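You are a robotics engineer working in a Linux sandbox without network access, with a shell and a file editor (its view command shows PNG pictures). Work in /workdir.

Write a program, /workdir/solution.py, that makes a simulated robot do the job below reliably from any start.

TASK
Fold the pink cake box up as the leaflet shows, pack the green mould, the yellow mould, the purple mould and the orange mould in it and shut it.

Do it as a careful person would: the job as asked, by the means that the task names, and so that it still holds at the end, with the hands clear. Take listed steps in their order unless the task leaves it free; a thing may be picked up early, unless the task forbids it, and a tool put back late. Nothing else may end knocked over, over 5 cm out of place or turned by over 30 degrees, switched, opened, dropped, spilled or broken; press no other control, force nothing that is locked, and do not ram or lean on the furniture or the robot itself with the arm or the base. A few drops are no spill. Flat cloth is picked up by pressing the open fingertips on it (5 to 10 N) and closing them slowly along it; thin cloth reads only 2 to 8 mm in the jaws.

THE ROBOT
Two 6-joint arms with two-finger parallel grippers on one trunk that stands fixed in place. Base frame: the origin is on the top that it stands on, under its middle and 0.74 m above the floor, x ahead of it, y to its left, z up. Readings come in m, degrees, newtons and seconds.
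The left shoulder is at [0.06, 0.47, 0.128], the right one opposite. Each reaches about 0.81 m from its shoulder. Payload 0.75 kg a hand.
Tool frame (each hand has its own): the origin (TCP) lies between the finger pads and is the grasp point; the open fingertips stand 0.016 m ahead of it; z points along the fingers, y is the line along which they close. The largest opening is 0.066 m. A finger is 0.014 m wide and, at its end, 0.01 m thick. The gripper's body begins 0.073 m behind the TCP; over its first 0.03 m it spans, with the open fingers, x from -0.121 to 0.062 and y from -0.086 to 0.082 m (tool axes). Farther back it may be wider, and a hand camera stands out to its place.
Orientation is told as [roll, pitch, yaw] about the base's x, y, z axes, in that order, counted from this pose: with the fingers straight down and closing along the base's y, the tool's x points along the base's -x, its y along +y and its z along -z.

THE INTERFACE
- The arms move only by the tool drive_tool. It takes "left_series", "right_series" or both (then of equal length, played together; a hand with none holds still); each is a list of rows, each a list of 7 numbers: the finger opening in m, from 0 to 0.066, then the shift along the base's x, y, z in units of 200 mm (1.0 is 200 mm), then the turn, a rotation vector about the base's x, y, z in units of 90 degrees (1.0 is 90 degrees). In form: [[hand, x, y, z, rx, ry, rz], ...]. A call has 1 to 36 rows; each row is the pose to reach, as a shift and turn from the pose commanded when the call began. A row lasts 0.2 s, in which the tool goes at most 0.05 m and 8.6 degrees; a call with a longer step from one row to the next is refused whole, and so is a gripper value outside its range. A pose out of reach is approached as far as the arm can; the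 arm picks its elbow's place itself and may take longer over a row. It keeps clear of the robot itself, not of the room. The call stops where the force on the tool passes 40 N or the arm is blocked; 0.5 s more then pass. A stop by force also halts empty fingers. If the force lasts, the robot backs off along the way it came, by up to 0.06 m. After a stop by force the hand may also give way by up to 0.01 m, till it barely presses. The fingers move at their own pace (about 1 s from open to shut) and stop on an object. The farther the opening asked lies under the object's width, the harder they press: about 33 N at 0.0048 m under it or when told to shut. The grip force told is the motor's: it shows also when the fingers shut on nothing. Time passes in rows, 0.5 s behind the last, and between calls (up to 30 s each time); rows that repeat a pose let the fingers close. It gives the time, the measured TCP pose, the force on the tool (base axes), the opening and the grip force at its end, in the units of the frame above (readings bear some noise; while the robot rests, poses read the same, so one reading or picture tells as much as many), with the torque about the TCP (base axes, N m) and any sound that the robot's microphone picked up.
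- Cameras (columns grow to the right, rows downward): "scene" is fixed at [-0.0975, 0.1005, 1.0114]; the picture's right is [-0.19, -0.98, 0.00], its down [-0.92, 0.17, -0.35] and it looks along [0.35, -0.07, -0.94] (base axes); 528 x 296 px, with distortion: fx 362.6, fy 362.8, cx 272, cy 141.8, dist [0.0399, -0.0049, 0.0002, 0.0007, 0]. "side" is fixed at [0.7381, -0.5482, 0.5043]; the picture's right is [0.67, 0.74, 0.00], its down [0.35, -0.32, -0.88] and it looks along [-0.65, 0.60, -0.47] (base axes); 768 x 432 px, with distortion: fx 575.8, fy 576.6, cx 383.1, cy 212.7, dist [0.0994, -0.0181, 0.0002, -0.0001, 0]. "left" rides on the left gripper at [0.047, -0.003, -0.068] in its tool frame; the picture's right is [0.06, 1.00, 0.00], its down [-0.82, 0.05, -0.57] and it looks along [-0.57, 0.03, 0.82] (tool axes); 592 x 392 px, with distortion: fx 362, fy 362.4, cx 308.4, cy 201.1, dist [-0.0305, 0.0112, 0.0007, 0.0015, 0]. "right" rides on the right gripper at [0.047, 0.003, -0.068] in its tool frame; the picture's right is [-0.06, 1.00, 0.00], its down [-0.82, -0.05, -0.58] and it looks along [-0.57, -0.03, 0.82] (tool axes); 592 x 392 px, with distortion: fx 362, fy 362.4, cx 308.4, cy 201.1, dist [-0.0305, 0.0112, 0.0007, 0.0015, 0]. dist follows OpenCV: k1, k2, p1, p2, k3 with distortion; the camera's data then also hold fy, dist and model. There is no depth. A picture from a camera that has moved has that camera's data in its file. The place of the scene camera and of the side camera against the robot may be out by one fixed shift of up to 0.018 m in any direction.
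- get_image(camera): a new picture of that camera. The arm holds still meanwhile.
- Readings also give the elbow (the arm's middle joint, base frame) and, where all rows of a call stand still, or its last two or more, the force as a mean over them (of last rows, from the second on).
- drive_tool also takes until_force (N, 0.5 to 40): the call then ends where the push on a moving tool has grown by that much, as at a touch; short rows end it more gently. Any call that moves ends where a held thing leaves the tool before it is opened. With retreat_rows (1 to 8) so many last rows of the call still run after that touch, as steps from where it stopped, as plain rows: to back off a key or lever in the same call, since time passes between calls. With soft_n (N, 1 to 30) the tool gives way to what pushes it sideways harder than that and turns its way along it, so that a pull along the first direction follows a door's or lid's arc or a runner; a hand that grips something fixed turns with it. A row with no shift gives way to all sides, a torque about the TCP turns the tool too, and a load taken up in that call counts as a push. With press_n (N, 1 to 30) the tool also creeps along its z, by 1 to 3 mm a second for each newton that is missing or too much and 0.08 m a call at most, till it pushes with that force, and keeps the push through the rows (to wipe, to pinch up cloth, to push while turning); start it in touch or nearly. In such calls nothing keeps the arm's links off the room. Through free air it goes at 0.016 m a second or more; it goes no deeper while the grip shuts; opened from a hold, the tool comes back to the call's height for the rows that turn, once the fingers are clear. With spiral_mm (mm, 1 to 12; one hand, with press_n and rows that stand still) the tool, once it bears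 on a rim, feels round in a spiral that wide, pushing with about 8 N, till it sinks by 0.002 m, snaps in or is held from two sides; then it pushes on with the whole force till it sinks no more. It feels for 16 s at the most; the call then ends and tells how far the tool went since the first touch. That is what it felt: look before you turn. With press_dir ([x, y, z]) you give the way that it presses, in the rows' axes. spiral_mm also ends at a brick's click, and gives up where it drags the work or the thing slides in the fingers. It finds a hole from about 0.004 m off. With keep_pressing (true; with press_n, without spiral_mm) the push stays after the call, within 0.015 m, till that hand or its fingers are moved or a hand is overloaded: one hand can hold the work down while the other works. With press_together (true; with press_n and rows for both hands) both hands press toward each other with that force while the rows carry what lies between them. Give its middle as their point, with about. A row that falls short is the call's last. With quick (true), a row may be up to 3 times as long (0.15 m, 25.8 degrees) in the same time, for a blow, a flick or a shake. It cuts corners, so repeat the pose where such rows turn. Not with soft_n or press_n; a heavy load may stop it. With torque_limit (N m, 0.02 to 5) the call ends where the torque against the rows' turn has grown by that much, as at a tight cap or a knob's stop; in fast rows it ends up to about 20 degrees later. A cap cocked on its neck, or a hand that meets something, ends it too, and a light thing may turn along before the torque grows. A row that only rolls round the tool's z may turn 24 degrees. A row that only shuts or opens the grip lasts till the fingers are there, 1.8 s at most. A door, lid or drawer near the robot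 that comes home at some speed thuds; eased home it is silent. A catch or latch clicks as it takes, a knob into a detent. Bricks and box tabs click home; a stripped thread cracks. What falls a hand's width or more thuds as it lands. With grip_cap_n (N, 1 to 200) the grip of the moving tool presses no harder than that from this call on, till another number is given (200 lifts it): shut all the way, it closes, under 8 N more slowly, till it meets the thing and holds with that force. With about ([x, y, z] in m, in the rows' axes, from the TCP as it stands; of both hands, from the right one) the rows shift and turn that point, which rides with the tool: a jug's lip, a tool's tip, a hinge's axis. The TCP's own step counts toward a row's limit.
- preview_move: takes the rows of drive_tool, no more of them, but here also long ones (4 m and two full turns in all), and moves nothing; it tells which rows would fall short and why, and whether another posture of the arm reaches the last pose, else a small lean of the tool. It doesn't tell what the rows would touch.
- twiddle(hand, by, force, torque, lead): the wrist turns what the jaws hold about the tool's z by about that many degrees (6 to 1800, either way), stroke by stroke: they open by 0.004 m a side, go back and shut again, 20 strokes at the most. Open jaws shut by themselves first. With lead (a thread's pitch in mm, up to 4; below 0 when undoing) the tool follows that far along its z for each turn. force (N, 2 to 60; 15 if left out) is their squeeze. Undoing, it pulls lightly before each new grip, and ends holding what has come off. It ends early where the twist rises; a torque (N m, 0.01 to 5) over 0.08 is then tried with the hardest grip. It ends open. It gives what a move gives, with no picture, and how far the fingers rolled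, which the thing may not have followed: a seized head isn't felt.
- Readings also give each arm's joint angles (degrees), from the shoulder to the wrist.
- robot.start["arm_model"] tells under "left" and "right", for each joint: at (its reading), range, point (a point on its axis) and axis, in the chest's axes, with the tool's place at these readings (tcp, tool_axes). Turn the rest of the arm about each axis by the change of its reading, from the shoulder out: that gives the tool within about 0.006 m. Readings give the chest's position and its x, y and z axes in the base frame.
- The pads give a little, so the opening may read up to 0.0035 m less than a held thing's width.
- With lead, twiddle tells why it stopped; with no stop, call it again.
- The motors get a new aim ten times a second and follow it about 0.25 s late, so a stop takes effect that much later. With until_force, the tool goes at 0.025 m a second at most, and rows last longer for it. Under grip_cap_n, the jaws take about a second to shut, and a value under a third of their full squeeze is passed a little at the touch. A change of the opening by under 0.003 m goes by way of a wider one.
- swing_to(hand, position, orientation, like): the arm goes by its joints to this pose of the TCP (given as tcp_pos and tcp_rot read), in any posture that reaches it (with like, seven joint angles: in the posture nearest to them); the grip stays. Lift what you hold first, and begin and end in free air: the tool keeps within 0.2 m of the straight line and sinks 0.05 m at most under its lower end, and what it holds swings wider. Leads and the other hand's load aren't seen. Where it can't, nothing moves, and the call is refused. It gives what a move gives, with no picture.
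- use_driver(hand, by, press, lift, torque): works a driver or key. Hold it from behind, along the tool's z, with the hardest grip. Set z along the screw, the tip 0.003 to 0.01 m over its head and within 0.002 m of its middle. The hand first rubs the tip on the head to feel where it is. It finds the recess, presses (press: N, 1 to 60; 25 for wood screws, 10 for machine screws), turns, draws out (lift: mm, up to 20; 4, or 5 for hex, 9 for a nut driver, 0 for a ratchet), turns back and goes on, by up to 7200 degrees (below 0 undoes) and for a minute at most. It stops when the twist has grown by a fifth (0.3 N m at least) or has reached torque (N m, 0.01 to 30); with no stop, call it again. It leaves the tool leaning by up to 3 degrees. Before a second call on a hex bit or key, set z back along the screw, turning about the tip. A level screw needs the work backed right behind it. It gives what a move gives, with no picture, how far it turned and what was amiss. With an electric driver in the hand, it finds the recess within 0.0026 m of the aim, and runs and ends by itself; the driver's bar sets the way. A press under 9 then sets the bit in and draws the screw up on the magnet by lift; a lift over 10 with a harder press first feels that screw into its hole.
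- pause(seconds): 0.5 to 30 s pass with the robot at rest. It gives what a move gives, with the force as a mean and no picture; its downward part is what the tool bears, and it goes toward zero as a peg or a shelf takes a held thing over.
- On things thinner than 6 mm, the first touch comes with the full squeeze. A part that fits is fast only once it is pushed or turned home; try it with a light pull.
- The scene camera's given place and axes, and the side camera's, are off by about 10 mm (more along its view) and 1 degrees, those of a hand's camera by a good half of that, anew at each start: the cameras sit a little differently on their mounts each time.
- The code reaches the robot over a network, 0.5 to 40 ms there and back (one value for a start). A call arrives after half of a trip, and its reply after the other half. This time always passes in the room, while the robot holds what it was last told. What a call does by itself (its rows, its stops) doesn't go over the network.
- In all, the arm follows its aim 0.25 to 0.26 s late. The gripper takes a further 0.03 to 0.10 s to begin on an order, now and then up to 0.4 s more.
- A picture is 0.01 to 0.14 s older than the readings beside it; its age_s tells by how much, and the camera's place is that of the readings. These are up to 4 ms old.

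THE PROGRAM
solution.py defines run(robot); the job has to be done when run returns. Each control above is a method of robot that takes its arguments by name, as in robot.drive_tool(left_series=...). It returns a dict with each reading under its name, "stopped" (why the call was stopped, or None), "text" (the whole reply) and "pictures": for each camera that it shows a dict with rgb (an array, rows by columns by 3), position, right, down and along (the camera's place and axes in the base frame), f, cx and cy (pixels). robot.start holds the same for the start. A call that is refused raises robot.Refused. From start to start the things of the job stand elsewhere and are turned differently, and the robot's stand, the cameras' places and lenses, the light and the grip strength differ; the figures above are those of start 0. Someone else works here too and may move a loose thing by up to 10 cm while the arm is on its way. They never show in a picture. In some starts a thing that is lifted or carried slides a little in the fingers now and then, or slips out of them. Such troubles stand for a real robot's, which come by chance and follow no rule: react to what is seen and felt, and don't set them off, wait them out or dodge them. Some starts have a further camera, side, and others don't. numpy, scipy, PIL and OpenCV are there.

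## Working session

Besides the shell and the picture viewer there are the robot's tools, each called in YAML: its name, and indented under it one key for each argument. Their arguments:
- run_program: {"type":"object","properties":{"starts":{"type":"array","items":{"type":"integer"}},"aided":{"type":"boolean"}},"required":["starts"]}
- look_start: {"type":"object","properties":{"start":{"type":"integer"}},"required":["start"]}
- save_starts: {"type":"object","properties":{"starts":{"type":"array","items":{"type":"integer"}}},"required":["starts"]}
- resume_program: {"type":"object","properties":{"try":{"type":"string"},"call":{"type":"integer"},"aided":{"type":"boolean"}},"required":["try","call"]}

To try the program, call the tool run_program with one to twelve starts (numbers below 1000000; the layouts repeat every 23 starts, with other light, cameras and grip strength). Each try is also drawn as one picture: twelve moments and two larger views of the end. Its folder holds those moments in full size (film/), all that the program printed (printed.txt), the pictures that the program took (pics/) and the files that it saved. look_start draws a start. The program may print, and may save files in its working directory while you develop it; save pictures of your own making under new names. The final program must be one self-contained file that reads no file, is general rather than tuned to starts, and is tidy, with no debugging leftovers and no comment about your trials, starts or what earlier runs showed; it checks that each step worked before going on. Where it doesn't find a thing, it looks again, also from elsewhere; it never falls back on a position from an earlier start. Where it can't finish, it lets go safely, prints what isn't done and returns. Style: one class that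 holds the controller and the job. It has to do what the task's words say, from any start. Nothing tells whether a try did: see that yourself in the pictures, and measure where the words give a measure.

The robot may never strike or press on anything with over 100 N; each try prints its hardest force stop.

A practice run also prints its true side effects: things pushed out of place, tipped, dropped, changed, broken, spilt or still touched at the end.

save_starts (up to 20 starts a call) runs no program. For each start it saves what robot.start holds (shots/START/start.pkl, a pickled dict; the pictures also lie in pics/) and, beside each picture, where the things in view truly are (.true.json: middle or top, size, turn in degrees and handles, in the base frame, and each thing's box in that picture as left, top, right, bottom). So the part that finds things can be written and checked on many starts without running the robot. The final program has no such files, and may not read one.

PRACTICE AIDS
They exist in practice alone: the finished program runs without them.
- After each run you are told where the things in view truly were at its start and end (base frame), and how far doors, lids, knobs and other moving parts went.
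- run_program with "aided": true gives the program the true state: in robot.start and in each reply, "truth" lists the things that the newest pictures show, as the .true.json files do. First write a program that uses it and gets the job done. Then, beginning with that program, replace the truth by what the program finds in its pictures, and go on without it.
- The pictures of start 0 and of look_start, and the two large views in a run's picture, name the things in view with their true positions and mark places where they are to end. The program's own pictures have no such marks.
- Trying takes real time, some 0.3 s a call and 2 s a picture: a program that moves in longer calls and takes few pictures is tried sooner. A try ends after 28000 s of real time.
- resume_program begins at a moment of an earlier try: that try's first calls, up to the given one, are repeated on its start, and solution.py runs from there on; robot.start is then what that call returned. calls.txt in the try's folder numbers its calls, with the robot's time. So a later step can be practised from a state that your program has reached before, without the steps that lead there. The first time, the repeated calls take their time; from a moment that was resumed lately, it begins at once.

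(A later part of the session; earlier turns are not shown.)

```bash
cd /workdir/src; cat d_job.py
```

```text
    def get_bearings(self):
        """Find the blank, the moulds and the table's edge, and calibrate arms and cameras on the blank."""
        for hand in (RIGHT, LEFT):
            self.park(hand)
        for _ in range(3):
            scene = self.photograph('scene')
            if not self.find_blank(scene):
                self.est['x'] = np.nan
                if not any(self.find_blank(self.view_from(h, self.viewpoint(h, 200 * X, 60 * SIDE[h], 20, 420, 0)))
                           for h in SIDE):
                    continue
            self.edge = self.find_edge([scene])
            self.note_moulds(scene)
            views = self.survey(RIGHT) + self.survey(LEFT)
            later = self.photograph('scene')
            if abs(later.vote - scene.vote)[self.outline(scene, self.placed())].mean() < .06 \
                    and self.calibrate(later, views):
                self.edge = self.find_edge([later] + views)
                self.note_moulds(later)
                self.board = list(self.moulds.values())
                self.seen = dict(self.est)
                return
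        raise RuntimeError('the blank was not found')

    def measure(self, views, loose):
        """Fit pose and angles, starting from the best mix of what was last seen and what is expected."""
        expected = {name: self.est[name] for name in FOLDS if self.est[name] != self.seen[name]}
        pose, mixes = dict(x=12, y=12, yaw=4), []
        self.search(views, pose, 2)
        for share in np.linspace(0, 1, 9):
            self.est.update({name: a + share * (self.seen[name] - a) for name, a in expected.items()})
            mixes.append((self.overlap(views) - 6 * share, {name: self.est[name] for name in expected}))
        self.est.update(max(mixes, key=lambda mix: mix[0])[1])
        limp = ['back'] + [name for name in ('wing+', 'wing-') if self.est[name] < 45] if self.est['back'] else []
        loose = dict.fromkeys(limp, 6) | dict.fromkeys(expected, 8) | loose
        self.search(views, pose | loose, 4)
        priors = self.priors(pose | {name: 1.5 for name in FOLDS if self.est[name]} | dict.fromkeys(loose, 4))
        for view in views:
            priors |= self.wobble(view.name, *((.1, .5) if view.camera in SIDE else (.04, .5)))
        self.refine(views, priors)
        return sum((abs(self.misfit(v)) < 1.5).sum() for v in views) / max(60, sum(v.expected for v in views))

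    def assume(self, angles, spread):
        """Take these panels to stand at about these angles, whatever was seen of them before."""
        self.est.update(angles)
        self.seen.update(angles)
        self.disturbed = dict.fromkeys(angles, spread)

    def recognise(self, views):
        """Measure the box in these views. If it fits badly, it may have been bent or moved."""
        expected, best = dict(self.est), (.5, None)
        bent = {name: 12 for name in FOLDS if self.est[name]} | self.disturbed
        shifts = sorted(product((0, -70, 70), repeat=2), key=norm)
        for loose, (x, y) in [(self.disturbed, (0, 0)), (bent, (0, 0)), *product([self.disturbed], shifts[1:])]:
            self.est.update(x=expected['x'] + x, y=expected['y'] + y)
            self.search(views, dict(x=30, y=30, yaw=10), 2)
            support = self.measure(views, loose) if self.overlap(views) > 0 else 0
            if support > best[0] + .03:
                best = support, dict(self.est)
            self.est.update(expected)
            if best[0] > (.72 if loose is not bent else .6):
                break
        if best[1]:
            self.est.update(best[1])
            self.seen, self.disturbed = best[1], {}
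        return bool(best[1])

    def look(self, *hands, lean=42, flaps=()):
        """Measure the box again, with the scene camera and these hands' cameras or the free one."""
        for azimuths in ((50, 70, 30, 90), (90, 20, 70, 110), (20, 50, 0)):
            views = []
            for hand in hands or [OTHER[self.holder]]:
                k, middle = SIDE[hand], self.on_box(-15, 0, 25 + 45 * sin(self.est['back']))

                def plan(azimuth, distance, roll):
                    return [self.viewpoint(hand, middle, k * azimuth, lean, distance, k * (azimuth + roll))]

                choices = product(azimuths, (340, 400), (180, 135, 225, 90, 270))
                views.append(self.view_from(hand, *self.choose(hand, plan, choices, margin=15, room=50)))
            views.append(self.photograph('scene'))
            if self.recognise(views):
                for name in flaps:
                    self.trace(views, name)
                    self.seen[name] = self.est[name]
                for view in views[::-1]:
                    self.note_moulds(view)
                return
        raise RuntimeError('the box was not recognised')

    # ---- Holding the box

    def across(self, x, y, heading, side=1):
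        """A maker of way points in the upright plane through (x, y) of the box, across a crease.

        It takes the distance out and up, the pitch of the line along which the jaws close, and the
        opening. With `face` -1 or 1 the place is that of the inner or outer finger's pad.
        """
        origin, out = self.on_box(x, y, 0), self.turned(turn(Z, heading) @ X)

        def way(r, z, pitch, gap=0, face=0, lean=0, press=0):
            pitched = turn(np.cross(out, Z), pitch)
            return Way(origin + r * out + z * Z - pitched @ out * face * gap / 2,
                       pitched @ turn(out, lean) @ frame(-Z, side * out), gap, -press * Z)

        return way

    def fingertip(self, x, y, z, azimuth, lean, roll=0):
        """Shut fingers that touch the point (x, y, z) of the box from above."""
        rise = (7 * abs(cos(roll)) + 10 * abs(sin(roll))) * sin(lean)
        return [Way(self.on_box(x, y, z + rise), self.turned(tilt(azimuth, lean, roll)))]

    def press_down(self, hand, choices, force, height=14, **options):
        way, = self.choose(hand, self.fingertip, choices, **options)
        self.travel(hand, moved(way, height * Z))
        self.move(hand, way, pressing(way, force), speed=40)

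    def tangent(self, name, x, y, axes, angles):
        """Shut fingers that touch the outer face of a panel at its point (x, y)."""
        point, panel = self.on_panel(name, x, y, 0, angles)
        local = SHUT_FINGERS @ axes.T @ panel + (x, y, 0)
        within = (local @ SLABS[name].normals[2:].T - SLABS[name].offsets[2:]).max(1) < 1
        return Way(point - panel[:, 2] * local[within, 2].max(), axes)

    def check_grip(self, hand, thickness, what):
        if self.opening(hand) < thickness:
            raise RuntimeError(f'{what} is not in the {hand} hand')

    def pinch_wall(self, hand, ways, force):
        above, astride = ways[:2]
        self.travel(hand, above)
        self.move(hand, astride)
        self.move(hand, astride._replace(gap=0))
        self.move(hand, pressing(astride._replace(gap=0), force), rest=1)
        self.check_grip(hand, 1, 'the wall')
        self.holder, self.trail[hand] = hand, []

    def grab_front(self, hand, y, force=8, sides=(-1, 1), then=lambda way: []):
        k = SIDE[hand]

        def plan(side, more):
            at = partial(self.across(54.1, k * (y + more / 2), 0, side * k), lean=-k * (20 + more))
            return [at(*radial(75, 89), 30), at(*radial(38, 89), 30), *then(at(*radial(38, 89)))]

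        self.pinch_wall(hand, self.choose(hand, plan, product(sides, (0, 10, 18)),
                                          touch=side_wall(1)[1:] + side_wall(-1)[1:]), force)
        self.est['front'] = 89

    def grab_side(self, hand):
        k = SIDE[hand]

        def plan(side, lean, x):
            way = self.across(x, 104.8 * k, 90 * k, side * k)(*radial(42, 90), 34, lean=lean * k)
            return [backed(way, 36), way]

        touch = side_wall(k) + ['front ear' + SIGN[k], 'back ear' + SIGN[k]]
        choices = (1, 25, 12), (1, 32, 14), (1, 25, 20), (-1, 32, 14)
        self.pinch_wall(hand, self.choose(hand, plan, choices, touch=touch), 10)

    def let_go(self):
        if self.holder:
            hand, self.holder = self.holder, None
            self.lift(hand, 0)
            self.withdraw(hand, 45, 30)
            self.park(hand)

    def by_edge(self, *spots):
        """The box's y and yaw for this table, from those for a narrow, a middling and a deep one."""
        return [np.interp(self.edge, (260, 310, 355), values) for values in zip(*spots)]

    def offer_lid(self, k):
        """Hold the box by one side so that the other hand can reach the lid from its side."""
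        spots = {1: ((-55, -10), (-40, -8), (-30, 0)), -1: ((45, 8), (30, 0), (20, 0))}
        self.steady(HAND[-k], 'side', *self.by_edge(*spots[k]))

    def spot(self, y, yaw=0):
        """The place for the box near y: clear of the moulds' board, and far from the trunk."""
        start, placed = self.on_box(0, 0, 0), self.placed()
        place = np.array([min(270, self.edge - 62 - 60 * sin(abs(yaw))), y, 0.])
        for _ in range(8 if self.board else 0):
            board = start + (self.board - place) @ turn(Z, yaw - self.est['yaw'])
            if min(to_panel(board, name, *at) for name, at in placed.items()) < 45:
                place[1] -= 5
        return place

    def slide(self, y, yaw=0):
        """Slide the held box along the table, if it is not there yet."""
        way, start = self.aim(self.holder), self.on_box(0, 0, 0)
        place, angle = self.spot(y, yaw), yaw - self.est['yaw']
        if norm(place - start) < 15 and abs(angle) < 5:
            return False
        turns = [(start + u * (place - start), turn(Z, u * angle)) for u in np.linspace(0, 1, 5)]
        ways = [Way(centre + t @ (way.tip - start), t @ way.axes, 0, -2 * Z) for centre, t in turns]
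        self.move(self.holder, *ways, ways[-1]._replace(push=way.push))
        self.trail[self.holder] = []
        self.est.update(zip(POSE, (*place[:2], yaw)))
        self.check_grip(self.holder, 1, 'the wall')
        return True

    def steady(self, hand, grip, y, yaw=0):
        """Have a hand hold the box at y: by the front wall, `grip` from its middle, or by the side."""
        fresh = (self.holder, self.grip) != (hand, grip) or self.opening(hand) < 1
        if fresh:
            self.let_go()
            if grip == 'side':
                self.grab_side(hand)
            else:
                self.grab_front(hand, grip)
            self.grip = grip
        if self.slide(y, yaw) or fresh:
            self.look()

    def stand(self, hand, grip, y, yaw=0):
        """Have the box stand free at y."""
        if self.holder or norm(self.spot(y) - self.on_box(0, 0, 0)) > 40 or abs(self.est['yaw'] - yaw) > 10:
            self.steady(hand, grip, y, yaw)
            self.let_go()
            self.look(LEFT, lean=33)

    # ---- Front and back wall

    def drag(self, place, yaw, force=6):
        """Press a fingertip of each hand on the flat blank and slide it."""
        start, first, ways = self.on_box(0, 0, 0), self.est['yaw'], {}

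        def plan(k, point, lean):
            return [Way(start + u * (place - start) + turn(Z, a) @ (point[0], k * point[1], 3 + 10 * sin(lean)),
                        turn(Z, a / 2) @ tilt(90 * k, lean, 90 * k))
                    for u, a in line((0, first), (1, yaw), 7)]

        for hand in (RIGHT, LEFT):
            choices = product([SIDE[hand]], ((-15, 130), (25, 115), (-30, 95)), (15, 5, 25))
            ways[hand] = self.choose(hand, plan, choices, alone=True)
            self.travel(hand, moved(ways[hand][0], 15 * Z))
        self.move_both({h: [w[0], pressing(w[0], force)] for h, w in ways.items()}, 40)
        self.move_both({h: [b._replace(push=force * (.3 * unit(b.tip - a.tip) - Z)) for a, b in zip(w, w[1:])]
                        + [w[-1], moved(w[-1], 20 * Z)] for h, w in ways.items()}, 50)
        self.est.update(zip(POSE, (*place[:2], yaw)))

    def to_edge(self, slack=1):
        """Lay the blank so that its front wall overhangs the table and its lid is clear of the trunk."""
        y, yaw = self.by_edge((-165, 20), (-152, 19), (-145, 5))
        place = np.array([self.edge - 12 - (turn(Z, yaw) @ (54.1, -25, 0))[0], y, 0])
        for _ in range(4):
            miss = np.array([self.est[key] for key in POSE]) - (*place[:2], yaw)
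            if (abs(miss) < slack * np.array([10, 13, 5])).all():
                return
            self.drag(place, yaw)
            self.look(LEFT, RIGHT)
        raise RuntimeError('the blank does not slide to the edge')

    @staticmethod
    def scoop(at, length, angle, gap, depth, lean):
        """The outer finger under the free end of a flap that stands at this angle."""
        finger = max(angle, 42)
        return at(length * cos(angle) + 1.5 * sin(angle) - depth * cos(finger),
                  1.5 + length * sin(angle) - 1.5 * cos(angle) - depth * sin(finger), finger - 90, gap, 1, lean)

    def fold_front(self):
        """Scoop the overhanging front wall up, pinch it and overbend it so that it rests upright."""
        self.to_edge()
        at = self.across(54.1, -25, 0, -1)

        def plan(lean, pinch):
            sweep = (0, 66), (16, 60), (32, 50), (42, 34), (pinch - 6, 20), (pinch, 12)
            return [at(r, z, pitch, OPEN, 1, lean) for r, z, pitch in ((74, 14, -30), (66, -22, -35), (44, -22, -48))] \
                + [self.scoop(at, 56.5, a, gap, 20, lean * min(1, (pinch - a) / 30)) for a, gap in sweep] \
                + [at(*radial(40, pinch))] + [at(*radial(40, a), press=3) for a in span(pinch, 149, 10)]

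        ways = self.choose(RIGHT, plan, ((0, 54), (15, 60), (25, 66), (35, 70)), slice(10), touch=PANELS, alone=True)
        self.park(LEFT)
        self.travel(RIGHT, ways[0])
        self.press_down(LEFT, [(38, 45, 3, 110, lean) for lean in (30, 38, 45)], 16)
        self.move(RIGHT, *ways[1:9], speed=55)
        self.move(RIGHT, ways[9], rest=2)
        self.est['front'] = 60
        self.check_grip(RIGHT, 1, 'the front wall')
        self.lift(LEFT, 15)
        self.park(LEFT)
        self.move(RIGHT, *ways[10:])
        self.wait(12)
        self.move(RIGHT, *[at(*radial(40, a), press=2) for a in span(149, 90, 10)])
        self.withdraw(RIGHT, 40, 30)
        self.est.update({'front': 88, 'front ear+': -12, 'front ear-': -12})
        self.look(LEFT, RIGHT)

    def fold_back(self, top=150):
        """Tip the blank to get a finger under the lid's end, then lay the lid over the base and back."""
        def sweep(y, length, axes):
            def pinch(angle):
                lag = angle - 30 * max(0, angle - 110) / (top - 110)
                out, up = np.dot((161, length), cos([angle, lag])), np.dot((161, length), sin([angle, lag]))
                return Way(self.on_box(-54.1 - out, y, 1.5 + up), turn(self.turned(Y), lag - 50) @ axes)

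            return [pinch(a) for a in (50, 65, 80, 95, 110, 120, 130, 138, 145, top)]

        def plan(first, last):
            at, rise = self.across(-54.1, -20, 180), ((18, 66), (26, 56), (35, 40), (42, 26), (50, 14))
< truncated lines 298-407 >
...= self.choose(hand, plan, ((8, 12), (8, 20), (15, 12)), touch=names)
        self.travel(hand, ways[0])
        held = self.aim(holder)
        rest, angle = (110, 15) if self.est['outer' + SIGN[-k]] > 25 else (229, 12)
        up = [moved(held, 0), *swung(held, self.on_box(0, -k * rest, 0), self.turned(X), k * angle)]
        self.move(holder, *up)
        self.check_grip(holder, 1, 'the front wall')
        self.move(hand, ways[1])
        self.move(holder, *up[-2::-1], held._replace(push=1.5 * held.push))
        self.move(hand, *ways[2:-3], speed=60)
        self.move(hand, *ways[-3:], speed=120)
        self.move(holder, held)
        self.est.update(zip(names, (45, 31, 3)))
        self.look()

    def roll_side(self, k):
        """Stand the outer wall up, roll the inner wall over the ears and press its tabs home."""
        hand, names = HAND[k], side_wall(k)
        self.steady(OTHER[hand], 50, -50 if k > 0 else 0)
        for _ in range(2):
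            if self.est['back'] < 85:
                self.straighten_back(k)
        outside = 62 + max(40, self.on_flap(*[self.est[name] for name in names], 55)[0])

        def plan(x, lean):
            at = partial(self.across(x, 108.2 * k, 90 * k, k), lean=lean * k)

            def inside(heading, top, pitch, spare=0, press=0):
                r, z = self.on_flap(90, top, heading - 90 - top, np.interp(heading, (220, 255), (46, 43)))
                width = 1.5 + spare - r
                gap = max(width / cos(pitch), width * cos(pitch) + (58 - z) * sin(pitch))
                return at(r, z, pitch, min(64, gap), -1, press=press)

            approach = (outside, 85), (outside, 52), (outside - 30, 39), (4, 36)
            return [at(r, z, -45, 64, 1) for r, z in approach] + [
                inside(*row) for row in ((165, 65, -32, 3), (190, 90, -16, 3, 1), (205, 100, -5, 3, 2), (220, 100, 3, 2, 2),
                                         (235, 100, 6, 0, 2), (245, 85, 10), (255, 72, 11), (270, 70, 11))]

        ways = self.choose(hand, plan, ((4, 12), (6, 16), (8, 20)), touch=names, margin=10, room=8, skip=3)
        self.clicks = 0
        self.travel(hand, ways[0])
        self.move(hand, *ways[1:5], speed=60)
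        self.move(hand, *ways[5:9], speed=40)
        self.wait(8)
        self.move(hand, *ways[9:11], speed=30)
        self.move(hand, ways[11]._replace(gap=0), rest=3)
        eased = pressing(ways[11]._replace(gap=self.opening(hand) - 3), 10)
        self.move(hand, eased, rest=1)
        for more in (0, 3.1, 6.2):
            self.move(hand, *[eased._replace(gap=eased.gap + more + x) for x in span(0, 3.1, .4)])
        self.withdraw(hand, 65, 40)
        self.est.update(zip(names, (90, 80, 100)))
        self.look()
        if self.side_stands(k):
            self.press_down(hand, [(4, 104.8 * k, 60.5, k * a, 12, 180 - k * a) for a in (0, 45, 90)], 14, 20, touch=names)
            self.wait(.6)
            self.lift(hand, 30)
            self.look()
            if self.clicks and self.side_stands(k):
                self.latched.add(k)

    def side_stands(self, k):
        return self.est['outer' + SIGN[k]] > 80 and sum(self.est[name] for name in side_wall(k)) > 250

    # ---- Moulds

    def locate(self, colour):
        """Fix a mould's place from two close views; without it, search from higher up."""
        for distance in (190, 300, 400):
            self.note_moulds(self.photograph('scene'))
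            if self.is_packed(colour):
                return self.moulds[colour]
            guess = self.moulds.get(colour, np.mean(self.board or [(170, 220, 0)], 0)) + 19 * Z
            sights = []
            for azimuths in ((-90, -60, -120, -30, 150), (30, 0, 60, 90)):
                def plan(more, azimuth, roll):
                    return [self.viewpoint(LEFT, guess, azimuth, 22, distance + more, roll)]

                choices = product((0, 100), azimuths, (180, 135, 225, 90, 270))
                view = self.view_from(LEFT, *self.choose(LEFT, plan, choices, margin=15, room=35))
                sights.append(self.sight(view, colour))
                self.note_moulds(view)
            if all(sights):
                planes = [(np.eye(3) - np.outer(ray, ray), eye) for eye, ray in sights]
                point = np.linalg.solve(sum(p for p, _ in planes), sum(p @ eye for p, eye in planes))
                if max(norm(p @ (point - eye)) for p, eye in planes) < 4 and 8 < point[2] < 45:
                    self.moulds[colour] = np.r_[point[:2], np.clip(point[2] - 18.2, 0, 12)]
                    return self.moulds[colour]
        raise RuntimeError(f'the {colour} mould was not found')

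    def is_packed(self, colour):
        x, y, _ = self.in_box(self.moulds.get(colour, 999 * X))
        return abs(x) < 45 and abs(y) < 95

    def pack(self, colour):
        """Pinch a mould by its rim and stand it in its place in the row."""
        self.stand(RIGHT, 50, 20)
        foot = self.locate(colour)
        if self.is_packed(colour):
            return
        goal = max((self.on_box(-14, y, 4.5) for y in (-66, -22, 22, 66)),
                   key=lambda place: min(30, *[norm(place - other) for other in self.moulds.values()]))

        def rim(centre, azimuth, sway):
            heading = turn(Z, azimuth)
            return Way(centre + heading @ (17.5, 0, 7 + 6 * sin(sway)), heading @ turn(X, -sway) @ tilt(0, 21, 90))

        def put(sway):
            way = rim(goal, self.est['yaw'], sway)
            return [moved(way, self.turned(shift)) for shift in ((20, 0, 80), (8, 0, 36), (3, 0, 15), (0, 0, 0))]

        sway = max((0, 10, 20, 28), key=lambda s: min(1, self.rate(LEFT, put(s), 14, 1, touch=('base', *COLOURS))))

        def get(azimuth):
            way = rim(foot, azimuth, sway)._replace(gap=18)
            return [moved(way, turn(Z, azimuth) @ (8, 0, 45)), way]

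        above, astride = self.choose(LEFT, get, product((0, -30, 30, -60, 60, -90, 90)), touch=[colour], skip=3)
        down = put(sway)
        self.travel(LEFT, above, rest=2)
        sight = self.sight(self.photograph(LEFT), colour)
        if not sight or norm(np.cross(foot + 18 * Z - sight[0], sight[1])) > 7:
            raise RuntimeError(f'the {colour} mould is no longer where it was')
        self.move(LEFT, astride, speed=60)
        self.move(LEFT, astride._replace(gap=0))
        self.check_grip(LEFT, 1.5, f'the {colour} mould')
        del self.moulds[colour]
        ring = [foot + (22 * cos(a), 22 * sin(a), z) for a in range(0, 360, 45) for z in (0, 21)]
        self.load[LEFT] = (ring - astride.tip) @ astride.axes
        self.lift(LEFT, 80)
        self.check_grip(LEFT, 1.5, f'the {colour} mould')
        self.travel(LEFT, down[0])
        self.check_grip(LEFT, 1.5, f'the {colour} mould')
        self.move(LEFT, *down[1:], speed=60)
        self.load[LEFT] = np.zeros((0, 3))
        self.move(LEFT, down[-1]._replace(gap=9))
        self.move(LEFT, *[way._replace(gap=9) for way in down[-2::-1]])
        self.look(LEFT, lean=25)

    # ---- Lid

    def fold_tuck(self, top=120):
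        """Pinch the tuck flap from the side and overbend it."""
        self.offer_lid(1)
        first, rest = self.est['tuck'], .62 * top
        inward = [first, *span(first, top, 12)]

        def plan(slant, side):
            def pinch(angle, gap=0):
                point, axes = self.on_panel('tuck', -251, 78, 1.5, {'tuck': angle})
                return Way(point, axes @ frame((sin(slant), -cos(slant), 0), side * Z), gap)

            return [backed(pinch(first, 44), 40), pinch(first, 44), *map(pinch, (*inward, *span(top, rest, 15))),
                    pinch(rest, 26), backed(pinch(rest, 26), 45)]

        ways = self.choose(LEFT, plan, product((20, 30, 10), (1, -1)), touch=['tuck'])
        self.travel(LEFT, ways[0])
        self.move(LEFT, ways[1])
        self.move(LEFT, ways[2])
        self.check_grip(LEFT, 1, 'the tuck flap')
        self.move(LEFT, *ways[3:len(inward) + 2])
        self.wait(10)
        self.move(LEFT, *ways[len(inward) + 2:])
        self.est['tuck'] = 70
        self.look(flaps=['tuck'])

    def fold_wing(self, k, top=158):
        """Sweep a wing in with one finger, then squeeze it against the lid."""
        hand, name, squeezed = HAND[k], 'wing' + SIGN[k], 46 * sin(top) + 3
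        self.offer_lid(k)

        def plan(slant, side):
            def at(ahead, out, gap=44):
                point, axes = self.on_panel('lid', -167, k * (97 + out), 1.5 + ahead - gap / 2)
                return Way(point, axes @ frame((cos(slant), -k * sin(slant), 0), side * k * Z), gap)

            return [at(-26, 75), at(-26, 37), at(-12, 37), at(5, 35), at(18, 26), at(26, 14), at(31, 2), at(32, -11),
                    at(32, -40, 40), at(squeezed - 1.5, -40, squeezed), at(56, -40, 64), at(56, 30, 64)]

        ways = self.choose(hand, plan, product((75, 70, 62), (1, -1)), touch=(name, 'lid'), room=8)
        self.travel(hand, ways[0])
        self.move(hand, *ways[1:9], speed=60)
        self.move(hand, ways[9])
        self.wait(10)
        self.move(hand, *ways[10:])
        self.est[name] = 93
        self.look(flaps=[name])

    def shut(self):
        """With the fingers astride the tuck flap's crease, steer the flap in; then press the lid down."""
        if self.est['lid'] < 25:
            self.stand(LEFT, 'side', *self.by_edge((45, 0), (30, 0), (20, 0)))
        lid, tuck = self.est['lid'], self.est['tuck']
        start = lid + self.est['back'] - 91.4
        # The angles of lid and flap, the fingers' places on them and the downward force.
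        if start < 25:
            guide = [(start, tuck, 24, 16, 0), (start, tuck + 10, 24, 18, 3), (12, 92, 26, 22, 5), (25, 94, 32, 31, 5),
                     (36, 92, 37, 38, 4), (44, 130, 37, 39, 3)]
        else:
            guide = [(start, tuck + 6, 35, 36, 0), (start, 130, 36, 38, 0)]
        guide += [row for row in ((56, 130, 37, 39, 3), (66, 124, 33, 38, 3), (73, 112, 23, 38, 3), (79, 100, 12, 38, 3))
                  if row[0] > start]

        def plan(y, side):
            def astride(lid, tuck, on_tuck, on_lid, press):
                angles = dict(back=91.4, lid=lid, tuck=tuck)
                a, b = (self.on_panel(name, x, y, 0, angles)[0]
                        for name, x in (('tuck', -215 - on_tuck), ('lid', on_lid - 215)))
                return Way((a + b) / 2, frame(np.cross(self.turned(Y), a - b), side * (a - b)), norm(a - b),
                           -press * Z)

            def on_top(lid, press):
                point = self.on_panel('lid', -178, y, 0, dict(back=91.4, lid=lid))[0]
                return Way(point + self.turned(33 * X), self.turned(frame(-Z, side * X)), OPEN, -press * Z)

            ways = [on_top(start, 0)] if start > 68 else [*[astride(*row) for row in guide], on_top(83, 5)]
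            return [moved(backed(ways[0], 15), 25 * Z), *ways, on_top(89, 6)]

        ways = self.choose(LEFT, plan, product((30, 50), (1, -1)), touch=('lid', 'tuck'))
        self.travel(LEFT, ways[0])
        self.move(LEFT, *ways[1:], speed=45)
        self.wait(12)
        self.move(LEFT, moved(ways[-1], 0), moved(ways[-1], 90 * Z), speed=30)
        self.est.update(back=90, lid=90, tuck=90)
        self.look(LEFT, RIGHT, lean=68)

    # ---- The job

    def steps(self):
        est = self.est

        def folded(name, angle, unless='', beyond=np.inf):
            """A fold counts as done above an angle, and once the panel that hides it is folded."""
            return [name], lambda: est[name] > angle or est.get(unless, 0) > beyond

        def packed(colour):
            return self.is_packed(colour) or est['tuck'] > 40

        yield 'the blank found', [], lambda: bool(self.seen), self.get_bearings
        yield 'the front wall folded', *folded('front', 70, 'back', 55), self.fold_front
        yield 'the back wall folded', *folded('back', 55), self.fold_back
        for k, wall in product((-1, 1), ('back', 'front')):
            name = f'{wall} ear{SIGN[k]}'
            yield (f'the {name} folded', *folded(name, 65, 'outer' + SIGN[k], 25),
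                   partial(self.fold_ear, wall, k))
        for k in (1, -1):
            yield f'the side flap{SIGN[k]} raised', *folded('outer' + SIGN[k], 25), partial(self.raise_side, k)
        for k in (-1, 1):
            yield (f'the side wall{SIGN[k]} locked', side_wall(k), partial(self.latched.__contains__, k),
                   partial(self.roll_side, k))
        for colour in COLOURS:
            yield f'the {colour} mould packed', [], partial(packed, colour), partial(self.pack, colour)
        yield 'the tuck flap folded', *folded('tuck', 55, 'lid', 25), self.fold_tuck
        for k in (1, -1):
            name = 'wing' + SIGN[k]
            yield f'the {name} folded', *folded(name, 86, 'lid', 25), partial(self.fold_wing, k)
        yield 'the lid shut', ['lid', 'tuck'], lambda: est['back'] + est['lid'] > 175, self.shut

    def attempt(self, what, action, *arguments):
        try:
            action(*arguments)
            return True
        except (RuntimeError, self.robot.Refused) as trouble:
            print(f'Trouble with {what}: {trouble}')
            return False

    def leave(self, hand):
        way = self.aim(hand)
        self.load[hand] = np.zeros((0, 3))
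        if self.clearance(hand, self.joints[hand], way.gap) < 15 or 1 < self.opening(hand) < 14:
            self.move(hand, backed(way._replace(gap=max(16, way.gap)), 3))
            self.withdraw(hand, 45, max(24, way.gap))

    def release(self):
        """Draw the working hand back the way it came, then the other, and park them open."""
        hands = sorted(SIDE, key=lambda h: (h == self.holder, h != self.active))
        self.holder = None
        for hand in hands:
            self.attempt('drawing back', self.retrace, hand)
            any(self.attempt('letting go', self.leave, hand) for _ in range(3))
        for hand in hands:
            any(self.attempt('parking', self.park, hand) for _ in range(3))

    def take(self, step):
        """Do a step. After trouble, let go and find out how things stand."""
        if not self.attempt(f'getting {step.aim}', step.do):
            self.release()
            if self.seen:
                self.disturbed = dict.fromkeys(step.panels, 25)
                flaps = [name for name in step.panels if 'ear' in name or 'wing' in name]
                self.look(LEFT, RIGHT, flaps=flaps)

    def work(self):
        steps, tries = [Step(*step) for step in self.steps()], Counter()
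        while left := [step for step in steps if not step.done()]:
            tries[left[0].aim] += 1
            if tries[left[0].aim] > 4 or not self.attempt('going on', self.take, left[0]):
                break
        self.release()
        print('Not done: ' + ', '.join(step.aim for step in left) if left else 'The box is packed and shut.')


def run(robot):
    Packer(robot).work()
```

```bash
cd /workdir/src; sed -n 295,410p d_job.py
```

```text
        def plan(first, last):
            at, rise = self.across(-54.1, -20, 180), ((18, 66), (26, 56), (35, 40), (42, 26), (50, 14))
            return [at(r, 26, -48, OPEN, 1, first) for r in (219, 183)] \
                + [self.scoop(at, 211, a, gap, 28, np.interp(a, (18, 50), (first, last))) for a, gap in rise] \
                + sweep(-20, 22, at(0, 0, -40, lean=last).axes)

        def tipped(way):
            return swung(way, self.on_box(0, 229, 0), self.turned(X), -24)

        self.to_edge(1.6)
        ways = self.choose(RIGHT, plan, product((-20, -32, -10), (-20, -30, -40)), touch=PANELS, alone=True)
        self.travel(RIGHT, ways[0])
        self.grab_front(LEFT, 50, 2, (1,), tipped)
        level = self.aim(LEFT)
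        self.move(LEFT, *tipped(level))
        self.check_grip(LEFT, 1, 'the front wall')
        self.move(RIGHT, ways[1], speed=60)
        self.move(LEFT, tipped(level)[0], level)
        self.withdraw(LEFT, 40, 30)
        self.holder = None
        self.press_down(LEFT, [(10, 150, 3, 90, lean) for lean in (35, 28)], 15, 30)
        self.move(RIGHT, *ways[2:7])
        self.move(RIGHT, ways[7], rest=2)
        self.assume({'back': 34, 'lid': 12, 'tuck': 3}, 8)
        self.check_grip(RIGHT, 1, 'the lid')
        self.measure([self.photograph(camera) for camera in (LEFT, 'scene')], self.disturbed)
        x, y, z = self.in_box(self.tool(RIGHT, self.true_joints(RIGHT))[0])
        ways = sweep(y, np.clip(np.hypot(x + 54.1, z) - 163, 10, 50), ways[7].axes)
        self.move(RIGHT, *ways[1:], speed=120)
        self.est.update(back=138, lid=15, tuck=-32)
        self.lift(LEFT, 15)
        self.press_down(LEFT, [(-8, 60, 22, 90, lean) for lean in (20, 30, 12)], 12, 40, touch=('lid', 'back', 'wing+'))
        self.wait(12)
        self.lift(LEFT, 40)
        self.park(LEFT)
        self.move(RIGHT, *ways[-2:2:-1], speed=150)
        self.withdraw(RIGHT, 45, 30)
        self.assume({'back': 91, 'lid': 1, 'tuck': -12, 'back ear+': -27, 'back ear-': -27}, 12)
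        self.look(LEFT, RIGHT)

    def straighten_back(self, k, angle=88.5):
        """Push the back wall upright, with a finger behind the lid's wing."""
        hand, wing = HAND[k], 'wing' + SIGN[k]

        def plan(lean):
            axes = self.turned(tilt(90 * k, lean))
            ways = [self.tangent(wing, -184, k * 122, axes, {'back': a})
                    for a in (min(self.est['back'], angle) - 7, angle, angle - 6)]
            return [backed(ways[0], 40), *ways, backed(ways[-1], 40)]

        ways = self.choose(hand, plan, ((20,), (28,), (35,)), touch=(wing, 'lid', 'tuck'))
        self.travel(hand, ways[0])
        self.move(hand, *ways[1:3], speed=50, rest=2)
        self.move(hand, *ways[3:])
        self.est['back'] = angle
        self.look()

    # ---- Ears and side walls

    def fold_ear(self, wall, k):
        """Sweep an ear inward with the shut fingers and hold it overbent."""
        hand, name, front = HAND[k], f'{wall} ear{SIGN[k]}', wall == 'front'
        spots = {1: ((-90, -10), (-90, -8), (-90, -4)), -1: ((-38, 15), (-58, 9), (-66, 5))}
        self.steady(OTHER[hand], 72, *self.by_edge(*spots[k]))
        first = self.est[name] - 14
        inward, outward = [first, *span(first, 160, 13)], span(160, 66, 24)

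        def plan(azimuths, leans, radii):
            ways = []
            for angle in (*inward, *outward):
                azimuth, lean, r = (np.interp(angle, (-40, 0, 50, 100, 150), np.resize(v, 5))
                                    for v in (azimuths, leans, radii))
                axes = self.turned(tilt(k * azimuth, lean, 180 - k * azimuth))
                ways.append(self.tangent(name, 83 if front else -83, k * (105 + r), axes, {name: angle}))
            return [moved(ways[0], self.turned((0 if front else -8, 0, 45))), *ways, backed(ways[-1], 45)]

        choices = [(0, 12, 34), (40, 16, 34), (55, 24, 34)] if front else [
            ((a, min(a - 12, 78), 50, 28, 5), (lean, max(lean - 3, 42), 42, 36, 34), (42, 42, 40, 36, 35))
            for a, lean in ((84, 49), (88, 46), (90, 53), (78, 52), (98, 42), (108, 38))]
        ways = self.choose(hand, plan, choices, touch=[name], room=9, skip=3)
        self.travel(hand, ways[0])
        self.move(hand, *ways[1:len(inward) + 1], speed=70)
        self.wait(3)
        self.move(hand, *ways[len(inward) + 1:], speed=100)
        self.est[name] = 85
        self.look(flaps=[name])

    @staticmethod
    def on_flap(outer, top, inner, distance):
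        """Out and up of a point on the inner wall's outer face, for these angles of the three creases."""
        headings = outer, outer + top, outer + top + inner, outer + top + inner - 90
        lengths = 56.1, 6.8, distance, 1.5
        return np.dot(lengths, cos(headings)), 1.5 + np.dot(lengths, sin(headings))

    def raise_side(self, k):
        """Tip the box so that a finger gets under a side flap, and bend the flap up."""
        hand, names = HAND[k], side_wall(k)
        holder = OTHER[hand]
        self.steady(holder, *((72, -90) if k > 0 else (50, 0)))

        def plan(x, lean):
            at = partial(self.across(x, 108.2 * k, 90 * k, k), lean=lean * k)

            def under(outer, top):
                r, z = self.on_flap(outer, top, top, 28)
                pitch = np.clip(outer + 2 * top - 100, -46, -10)
                return at(r + 10 * cos(pitch), z + 10 * sin(pitch), pitch)

            return [at(135, 44, -48), at(86, 44, -48), *[under(a, .35 * a) for a in span(22, 90, 10)],
                    under(90, 45), at(20, 85, -10), at(65, 90, -10), at(70, 125, -10)]

        ways = self.choose(hand, plan, ((8, 12), (8, 20), (15, 12)), touch=names)
        self.travel(hand, ways[0])
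        held = self.aim(holder)
        rest, angle = (110, 15) if self.est['outer' + SIGN[-k]] > 25 else (229, 12)
```

```bash
cd /workdir/src; cat c_see.py
```

```text
    # ---- The box's model

    def placed(self, angles=()):
        """Axes and origin that take each panel from the flat blank to the base frame."""
        est, angles = self.est, dict(angles)
        places = {'base': (turn(Z, est['yaw']), np.array([est['x'], est['y'], 0]))}
        for name, panel in PANELS.items():
            if panel.parent:
                fold = turn((panel.out[1], -panel.out[0], 0), angles.get(name, est[name]))
                axes, origin = places[panel.parent]
                places[name] = axes @ fold, origin + axes @ (panel.hinge - fold @ panel.hinge)
        return places

    def on_panel(self, name, x, y, z, angles=()):
        axes, origin = self.placed(angles)[name]
        return origin + axes @ (x, y, z), axes

    def on_box(self, x, y, z):
        return self.on_panel('base', x, y, z)[0]

    def in_box(self, point):
        axes, origin = self.placed()['base']
        return (point - origin) @ axes

    def turned(self, axes):
        """Axes or a direction given in the box frame, in the base frame."""
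        return turn(Z, self.est['yaw']) @ axes

    # ---- Vision

    def develop(self, camera, picture):
        """An undistorted picture with its redness and a vote on each pixel: pink, not or unknown."""
        lens = np.array([[picture['f'], 0, picture['cx']], [0, picture['fy'], picture['cy']], [0, 0, 1]])
        rgb = picture['rgb'].astype(np.float32)
        rgb, inside = (cv2.undistort(image, lens, np.asarray(picture['dist'])) for image in (rgb, 0 * rgb[..., 0] + 1))
        red, green, blue = cv2.GaussianBlur(rgb, (0, 0), .6).transpose(2, 0, 1)
        pinkness = (.65 * red + .35 * blue - green) / ((red + green + blue) / 3 + 20)
        vote = np.where(red > 248, np.clip((pinkness - .01) / .02, 0, 1), np.clip((pinkness - .08) / .04, -1, 1))
        vote[blue < .6 * green] = -1
        self.pictures += 1
        view = SimpleNamespace(
            camera=camera, name=self.pictures, lens=lens, rgb=rgb, redness=red - green, vote=vote,
            lines=np.clip(cv2.morphologyEx(pinkness, cv2.MORPH_BLACKHAT, np.ones((9, 9))) / .06 - .3, 0, 1),
            place=1000 * np.asarray(picture['position']),
            axes=Rotation.from_matrix(np.c_[picture['right'], picture['down'], picture['along']]).as_matrix())
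        hidden = (inside < .99).astype(np.uint8)
        balls = [(p, 22) for p in line(*POLE[::2], 30)] + [(20 * Z, 48)]
        for h in SIDE:
            tip, axes, joints, _ = self.chain(h, self.true_joints(h))
            if h == camera:
                view.joints = self.read_joints(h)
                dark = (rgb.max(2) < 75).astype(np.uint8)
                hidden |= cv2.dilate(cv2.morphologyEx(dark, cv2.MORPH_OPEN, np.ones((11, 11))), np.ones((11, 11)))
            else:
                balls += [(p, 14) for p in hand_points(tip, axes, self.opening(h))]
                balls += [(p, 48) for a, b in (joints[1:3], joints[2:4]) for p in line(a, b, 14)]
        centres, radii = map(np.array, zip(*balls))
        place, axes = self.camera(view)
        for pixel, radius, depth in zip(self.project(view, centres), radii, (centres - place) @ axes[:, 2]):
            if depth > 2 * radius:
                cv2.circle(hidden, tuple(map(int, pixel)), int(lens[0, 0] * radius / depth + 1), 1, -1)
        view.hidden = hidden > 0
        view.vote[view.hidden] = 0
        return view

    def photograph(self, camera):
        return self.develop(camera, self.robot.get_image(camera=camera)['pictures'][camera])

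    def camera(self, view):
        """Where the camera truly was: its place and axes, with the estimated errors taken out."""
        place, axes = view.place, view.axes
        if view.camera in SIDE:
            read = self.tool(view.camera, view.joints, true=False)
            true = self.tool(view.camera, view.joints + self.vector(view.camera + ' joints'))
            change = true[1] @ read[1].T
            place, axes = true[0] + change @ (place - read[0]), change @ axes
        error = self.vector(view.camera) + self.vector(view.name)
        return place + axes @ error[3:], axes @ spin(error[:3])

    def project(self, view, points):
        place, axes = self.camera(view)
        local = (points - place) @ axes @ view.lens.T
        return local[..., :2] / np.maximum(local[..., 2:], 20)

    def rays(self, view, pixels):
        place, axes = self.camera(view)
        return place, np.c_[pixels, np.ones(len(pixels))] @ np.linalg.inv(view.lens).T @ axes.T

    def outline(self, view, placed):
        """The pixels that the box would cover."""
        corners = [origin + (PANELS[name].outline + 1.5 * Z) @ axes.T for name, (axes, origin) in placed.items()]
        pixels = (16 * self.project(view, np.concatenate(corners))).astype(np.int32)
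        mask = np.zeros(view.vote.shape, np.uint8)
        for polygon in np.split(pixels, np.cumsum([len(c) for c in corners])[:-1]):
            cv2.fillConvexPoly(mask, polygon, 1, shift=4)
        return mask > 0

    def overlap(self, views):
        """The pink area that the box explains less the other area that it covers, in cm²."""
        placed = self.placed()
        return sum(view.vote[self.outline(view, placed)].sum()
                   * (norm(view.place - placed['base'][1]) / view.lens[0, 0] / 10) ** 2 for view in views)

    def search(self, views, spreads, rounds=4):
        """Coarse fit: change one estimate at a time, in ever smaller steps, while the overlap grows."""
        start = {key: self.est[key] for key in spreads}

        def score():
            return self.overlap(views) - sum(((self.est[k] - start[k]) / spreads[k]) ** 2 for k in spreads) / 2

        best = score()
        for size in .5 ** np.arange(rounds):
            for _ in range(6):
                before = best
                for key, way in product(spreads, (size, -size)):
                    self.est[key] += way * spreads[key]
                    value = score()
                    if value > best:
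                        best = value
                    else:
                        self.est[key] -= way * spreads[key]
                if best == before:
                    break
        return best

    def trace(self, views, name):
        """Find a flap's angle also where it stands before pink: there its cut edges show as thin lines."""
        expected, scores = self.est[name], []
        for angle in np.arange(-45, 125, 2.5):
            self.est[name] = angle
            placed, score = self.placed(), self.overlap(views) - abs(angle - expected) / 40
            points = self.marks(OWNERS == list(PANELS).index(name))[:, 0].reshape(-1, 2, 3).mean(1)
            for view in views:
                pixels = self.project(view, points)
                cut = ~meets_pink(*self.rays(view, pixels), placed)
                score += .6 * map_coordinates(view.lines * ~view.hidden, pixels[cut].T[::-1], order=1).sum()
            scores.append((score, angle))
        self.est[name] = max(scores)[1]

    def marks(self, chosen):
        """Pairs of points along the panels' edges, in the base frame."""
        axes, origins = map(np.array, zip(*self.placed().values()))
        return origins[OWNERS[chosen], None] + np.einsum('nij,nkj->nki', axes[OWNERS[chosen]], MARKS[chosen])

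    def match(self, view, reach):
        """Where the picture shows the edges at which the model's pink ends, within `reach` pixels."""
        placed, chosen = self.placed(), np.arange(len(MARKS))
        pixels, ahead = self.project(view, self.marks(chosen)).transpose(1, 0, 2)
        normals = unit((ahead - pixels) @ [[0, -1], [1, 0]])
        chosen = chosen[((pixels > 0) & (pixels < view.vote.shape[::-1])).all(1)]

        def pink(offset):
            return meets_pink(*self.rays(view, pixels[chosen] + offset * normals[chosen]), placed)

        normals[chosen[pink(.05)]] *= -1
        for offset in (-.05, .05, -2.5, .9):
            chosen = chosen[pink(offset) == (offset < 0)]
        pixels, normals, steps = pixels[chosen], normals[chosen], np.arange(-reach - 1, reach + 1.1, .5)
        across = (pixels[:, None] + normals[:, None] * steps[:, None]).transpose(2, 0, 1)[::-1]
        redness = map_coordinates(np.where(view.hidden, np.nan, view.redness), across, order=1, cval=np.nan)
        fall, steps = np.nan_to_num(redness[:, :-4] - redness[:, 4:]), steps[2:-2]
        peak = (fall * np.exp(-(steps / reach) ** 2 / 2)).argmax(1).clip(1, len(steps) - 2)
        before, most, after = (fall[np.arange(len(peak)), peak + i] for i in (-1, 0, 1))
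        offset = steps[peak] + (before - after) / np.minimum(before - 2 * most + after, -1e-6) / 4
        good = (most > 10) & (np.minimum(before, after) > 0) & (abs(offset - steps[peak]) < 1)
        view.expected = np.isfinite(redness[:, len(steps) // 2 + 2]).sum()
        view.edges = chosen[good], (pixels + offset[:, None] * normals)[good], normals[good]

    def misfit(self, view):
        chosen, found, normals = view.edges
        return ((self.project(view, self.marks(chosen)[:, 0]) - found) * normals).sum(1)

    def adjust(self, views, priors, scale):
        """One robust Gauss-Newton step on the matched edges; `priors` holds means and spreads."""
        keys = list(priors)
        means, spreads = np.array([priors[key] for key in keys], float).T
        normal, slope = np.diag(spreads ** -2), (np.array([self.est[key] for key in keys]) - means) / spreads ** 2
        for view in views:
            misfit = self.misfit(view)
            jacobian = np.zeros((len(keys), len(misfit)))
            for i, key in enumerate(keys):
                if isinstance(key, str) or key[0] == view.name or view.camera in str(key[0]):
                    self.est[key] += .01
                    jacobian[i] = (self.misfit(view) - misfit) / .01
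                    self.est[key] -= .01
            weighted = jacobian / (1 + (misfit / scale) ** 2)
            normal, slope = normal + weighted @ jacobian.T, slope + weighted @ misfit
        for key, step in zip(keys, np.linalg.solve(normal, slope)):
            self.est[key] -= step
        return dict(zip(keys, np.sqrt(np.diag(np.linalg.inv(normal)))))

    def refine(self, views, priors, reaches=(12, 8, 5, 3, 3)):
        """Fine fit on the edges. Gives how unsure each estimate remains."""
        for reach in reaches:
            for view in views:
                self.match(view, reach if view.camera in SIDE else max(2, reach // 2))
            for _ in range(2):
                doubt = self.adjust(views, priors, reach / 4)
        return doubt

    def support(self, view):
        """The share of the edges that the picture should show which lie where the model has them."""
        return (abs(self.misfit(view)) < 1.5).sum() / max(view.expected, 30)

    def wobble(self, owner, angle, shift):
        """Priors for the six errors of a camera or of a single view."""
        return {(owner, i): (0, spread) for i, spread in enumerate([angle] * 3 + [shift] * 3)}

    def priors(self, spreads):
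        return {key: (self.est[key], spread) for key, spread in spreads.items()}

    def viewpoint(self, hand, target, azimuth, lean, distance, roll):
        """The way point from which the hand's camera sees a target between the open fingers."""
        place, axes = self.mount[hand]
        toward = -tilt(azimuth, lean)[:, 2]
        camera = frame(-toward, turn(Z, roll) @ X) @ turn(X, -6)
        axes = camera @ axes.T
        return Way(target + distance * toward - axes @ place, axes, OPEN)

    def view_from(self, hand, way):
        self.travel(hand, way, rest=2)
        return self.photograph(hand)

    def find_blank(self, view):
        """Locate the flat blank anywhere on the table."""
        rows, columns = np.nonzero(view.vote > .5)
        eye, rays = self.rays(view, np.c_[columns, rows])
        points = eye - rays * eye[2] / rays[:, 2:]
        points = points[(points[:, 0] > -60) & (points[:, 0] < 500) & (abs(points[:, 1]) < 450)]
        if len(points) < 500:
            return False
        results = []
        for yaw in range(-180, 180, 30):
            self.est.update(zip(POSE, (*(np.median(points, 0) + turn(Z, yaw) @ X * 55)[:2], yaw)))
            results.append((self.search([view], dict(x=30, y=30, yaw=12)), [self.est[key] for key in POSE]))
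        self.est.update(zip(POSE, max(results)[1]))
        self.refine([view], self.priors(dict(x=10, y=10, yaw=3)) | self.wobble(view.name, 1, 10))
        return self.support(view) > .5

    def survey(self, hand, count=9):
        """Pictures of the flat blank from postures that differ as much as they can."""
        postures, chosen = [], []
        for azimuth, (lean, distance), roll in product(range(0, 360, 45), ((15, 330), (42, 270)), range(0, 360, 45)):
            way = self.viewpoint(hand, self.on_box(-25, 40 * SIDE[hand], 0), azimuth, lean, distance, roll)
            q = self.solve(hand, way)
            if self.margin(hand, q) > 14 and abs(q[3]) < 110 and self.clearance(hand, q, OPEN) > 50:
                postures.append((q * (3, 2, 2, 1.5, 1.5, .8), way))
        last = self.joints[hand] * (3, 2, 2, 1.5, 1.5, .8)
        for _ in range(min(count, len(postures))):
            chosen.append(max(postures, key=lambda p: min(norm(p[0] - q) for q in [c[0] for c in chosen] or [last])))
        views = []
        while chosen:
            last, way = chosen.pop(np.argmin([abs(q - last).max() for q, _ in chosen]))
            views.append(self.view_from(hand, way))
        self.park(hand)
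        return views

    def calibrate(self, scene, views):
        """Fit the errors of the joints and cameras together with the blank's pose."""
        for view in [scene] + views:
            self.search([view], {(view.name, i): spread for i, spread in enumerate((4, 4, 4, 15, 15, 15))}, 5)
            self.refine([view], self.wobble(view.name, 5, 30))
        views = [view for view in views if self.support(view) > .5]
        if min(sum(view.camera == h for view in views) for h in SIDE) < 5:
            return False
        priors = self.priors(dict(x=20, y=20, yaw=3)) | self.wobble('scene', 1, 10) | self.wobble(scene.name, .002, .02)
        for h in SIDE:
            priors |= self.wobble(h, .6, 5) | self.wobble(h + ' foot', .4, 3)
            priors |= {(h + ' joints', i): (0, spread) for i, spread in enumerate((2, 1, 1, 2.5, 2, 2))}
        for view in views:
            priors |= self.wobble(view.name, .2, .7)
        for scale in (3, 3, 2):
            self.adjust([scene] + views, priors, scale)
        self.refine([scene] + views, priors, (3,))
        return True

    def find_edge(self, views):
        """The table's front edge: the x at which the colour changes all along y."""
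        xs, ys = self.est['x'] + np.arange(-20, 330), np.arange(-450, 450, 5)
        found = []
        for view in views:
            pixels = self.project(view, np.stack(np.broadcast_arrays(xs[:, None], ys, 0), -1)).astype(np.float32)
            colour = np.where((view.hidden | (view.vote > 0))[..., None], np.nan, view.rgb)
            colour = cv2.remap(colour / (colour.sum(2, keepdims=True) + 30), pixels, None, cv2.INTER_LINEAR,
                               borderValue=(np.nan,) * 3)
            change = colour[6:] - colour[:-6]
            seen = np.isfinite(change[..., 0]).sum(1)
            strength = norm(np.nansum(change, 1)) / (seen + 20)
            x = xs[strength.argmax() + 3]
            if strength.max() > .015:
                found.append((view.place[0] < x, x))
        behind = [x for sees_top, x in found if sees_top]
        return np.median(behind if len(behind) > 2 else [x for _, x in found] or [np.inf])

    def sight(self, view, colour):
        """The ray to the middle of a mould's patch, or None if the view has no whole one."""
        hue, saturation, value = cv2.cvtColor(view.rgb / 255, cv2.COLOR_RGB2HSV).transpose(2, 0, 1)
        middle, width, vivid = COLOURS[colour]
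        tinted = abs(hue - middle) < width
        mask = (tinted & (saturation > vivid) & (value > .12)).astype(np.uint8)
        best = .5, None
        for contour in cv2.findContours(cv2.morphologyEx(mask, cv2.MORPH_CLOSE, np.ones((3, 3))),
                                        cv2.RETR_EXTERNAL, cv2.CHAIN_APPROX_NONE)[0]:
            hull = cv2.convexHull(contour)
            area, x, y = map(cv2.moments(hull).get, ('m00', 'm10', 'm01'))
            if area > 30 and tinted[cv2.fillConvexPoly(0 * mask, hull, 1) > 0].mean() > .65:
                eye, (ray,) = self.rays(view, [[x / area, y / area]])
                depth = (25 - eye[2]) / ray[2]
                size = np.sqrt(area / np.pi) * depth / view.lens[0, 0] / 21
                if -150 < (eye + depth * ray)[0] < self.edge + 10 and abs(size - 1) < best[0]:
                    best = abs(size - 1), (eye, unit(ray))
        return best[1]

    def note_moulds(self, view):
        """Update the moulds that a view shows; one that seems not to have moved keeps its place."""
        for colour in COLOURS:
            sight = self.sight(view, colour)
            if sight:
                foot = sight[0] + sight[1] * (25 - sight[0][2]) / sight[1][2] - 17 * Z
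                if norm(foot - self.moulds.get(colour, np.inf)) > 12:
                    self.moulds[colour] = foot
```

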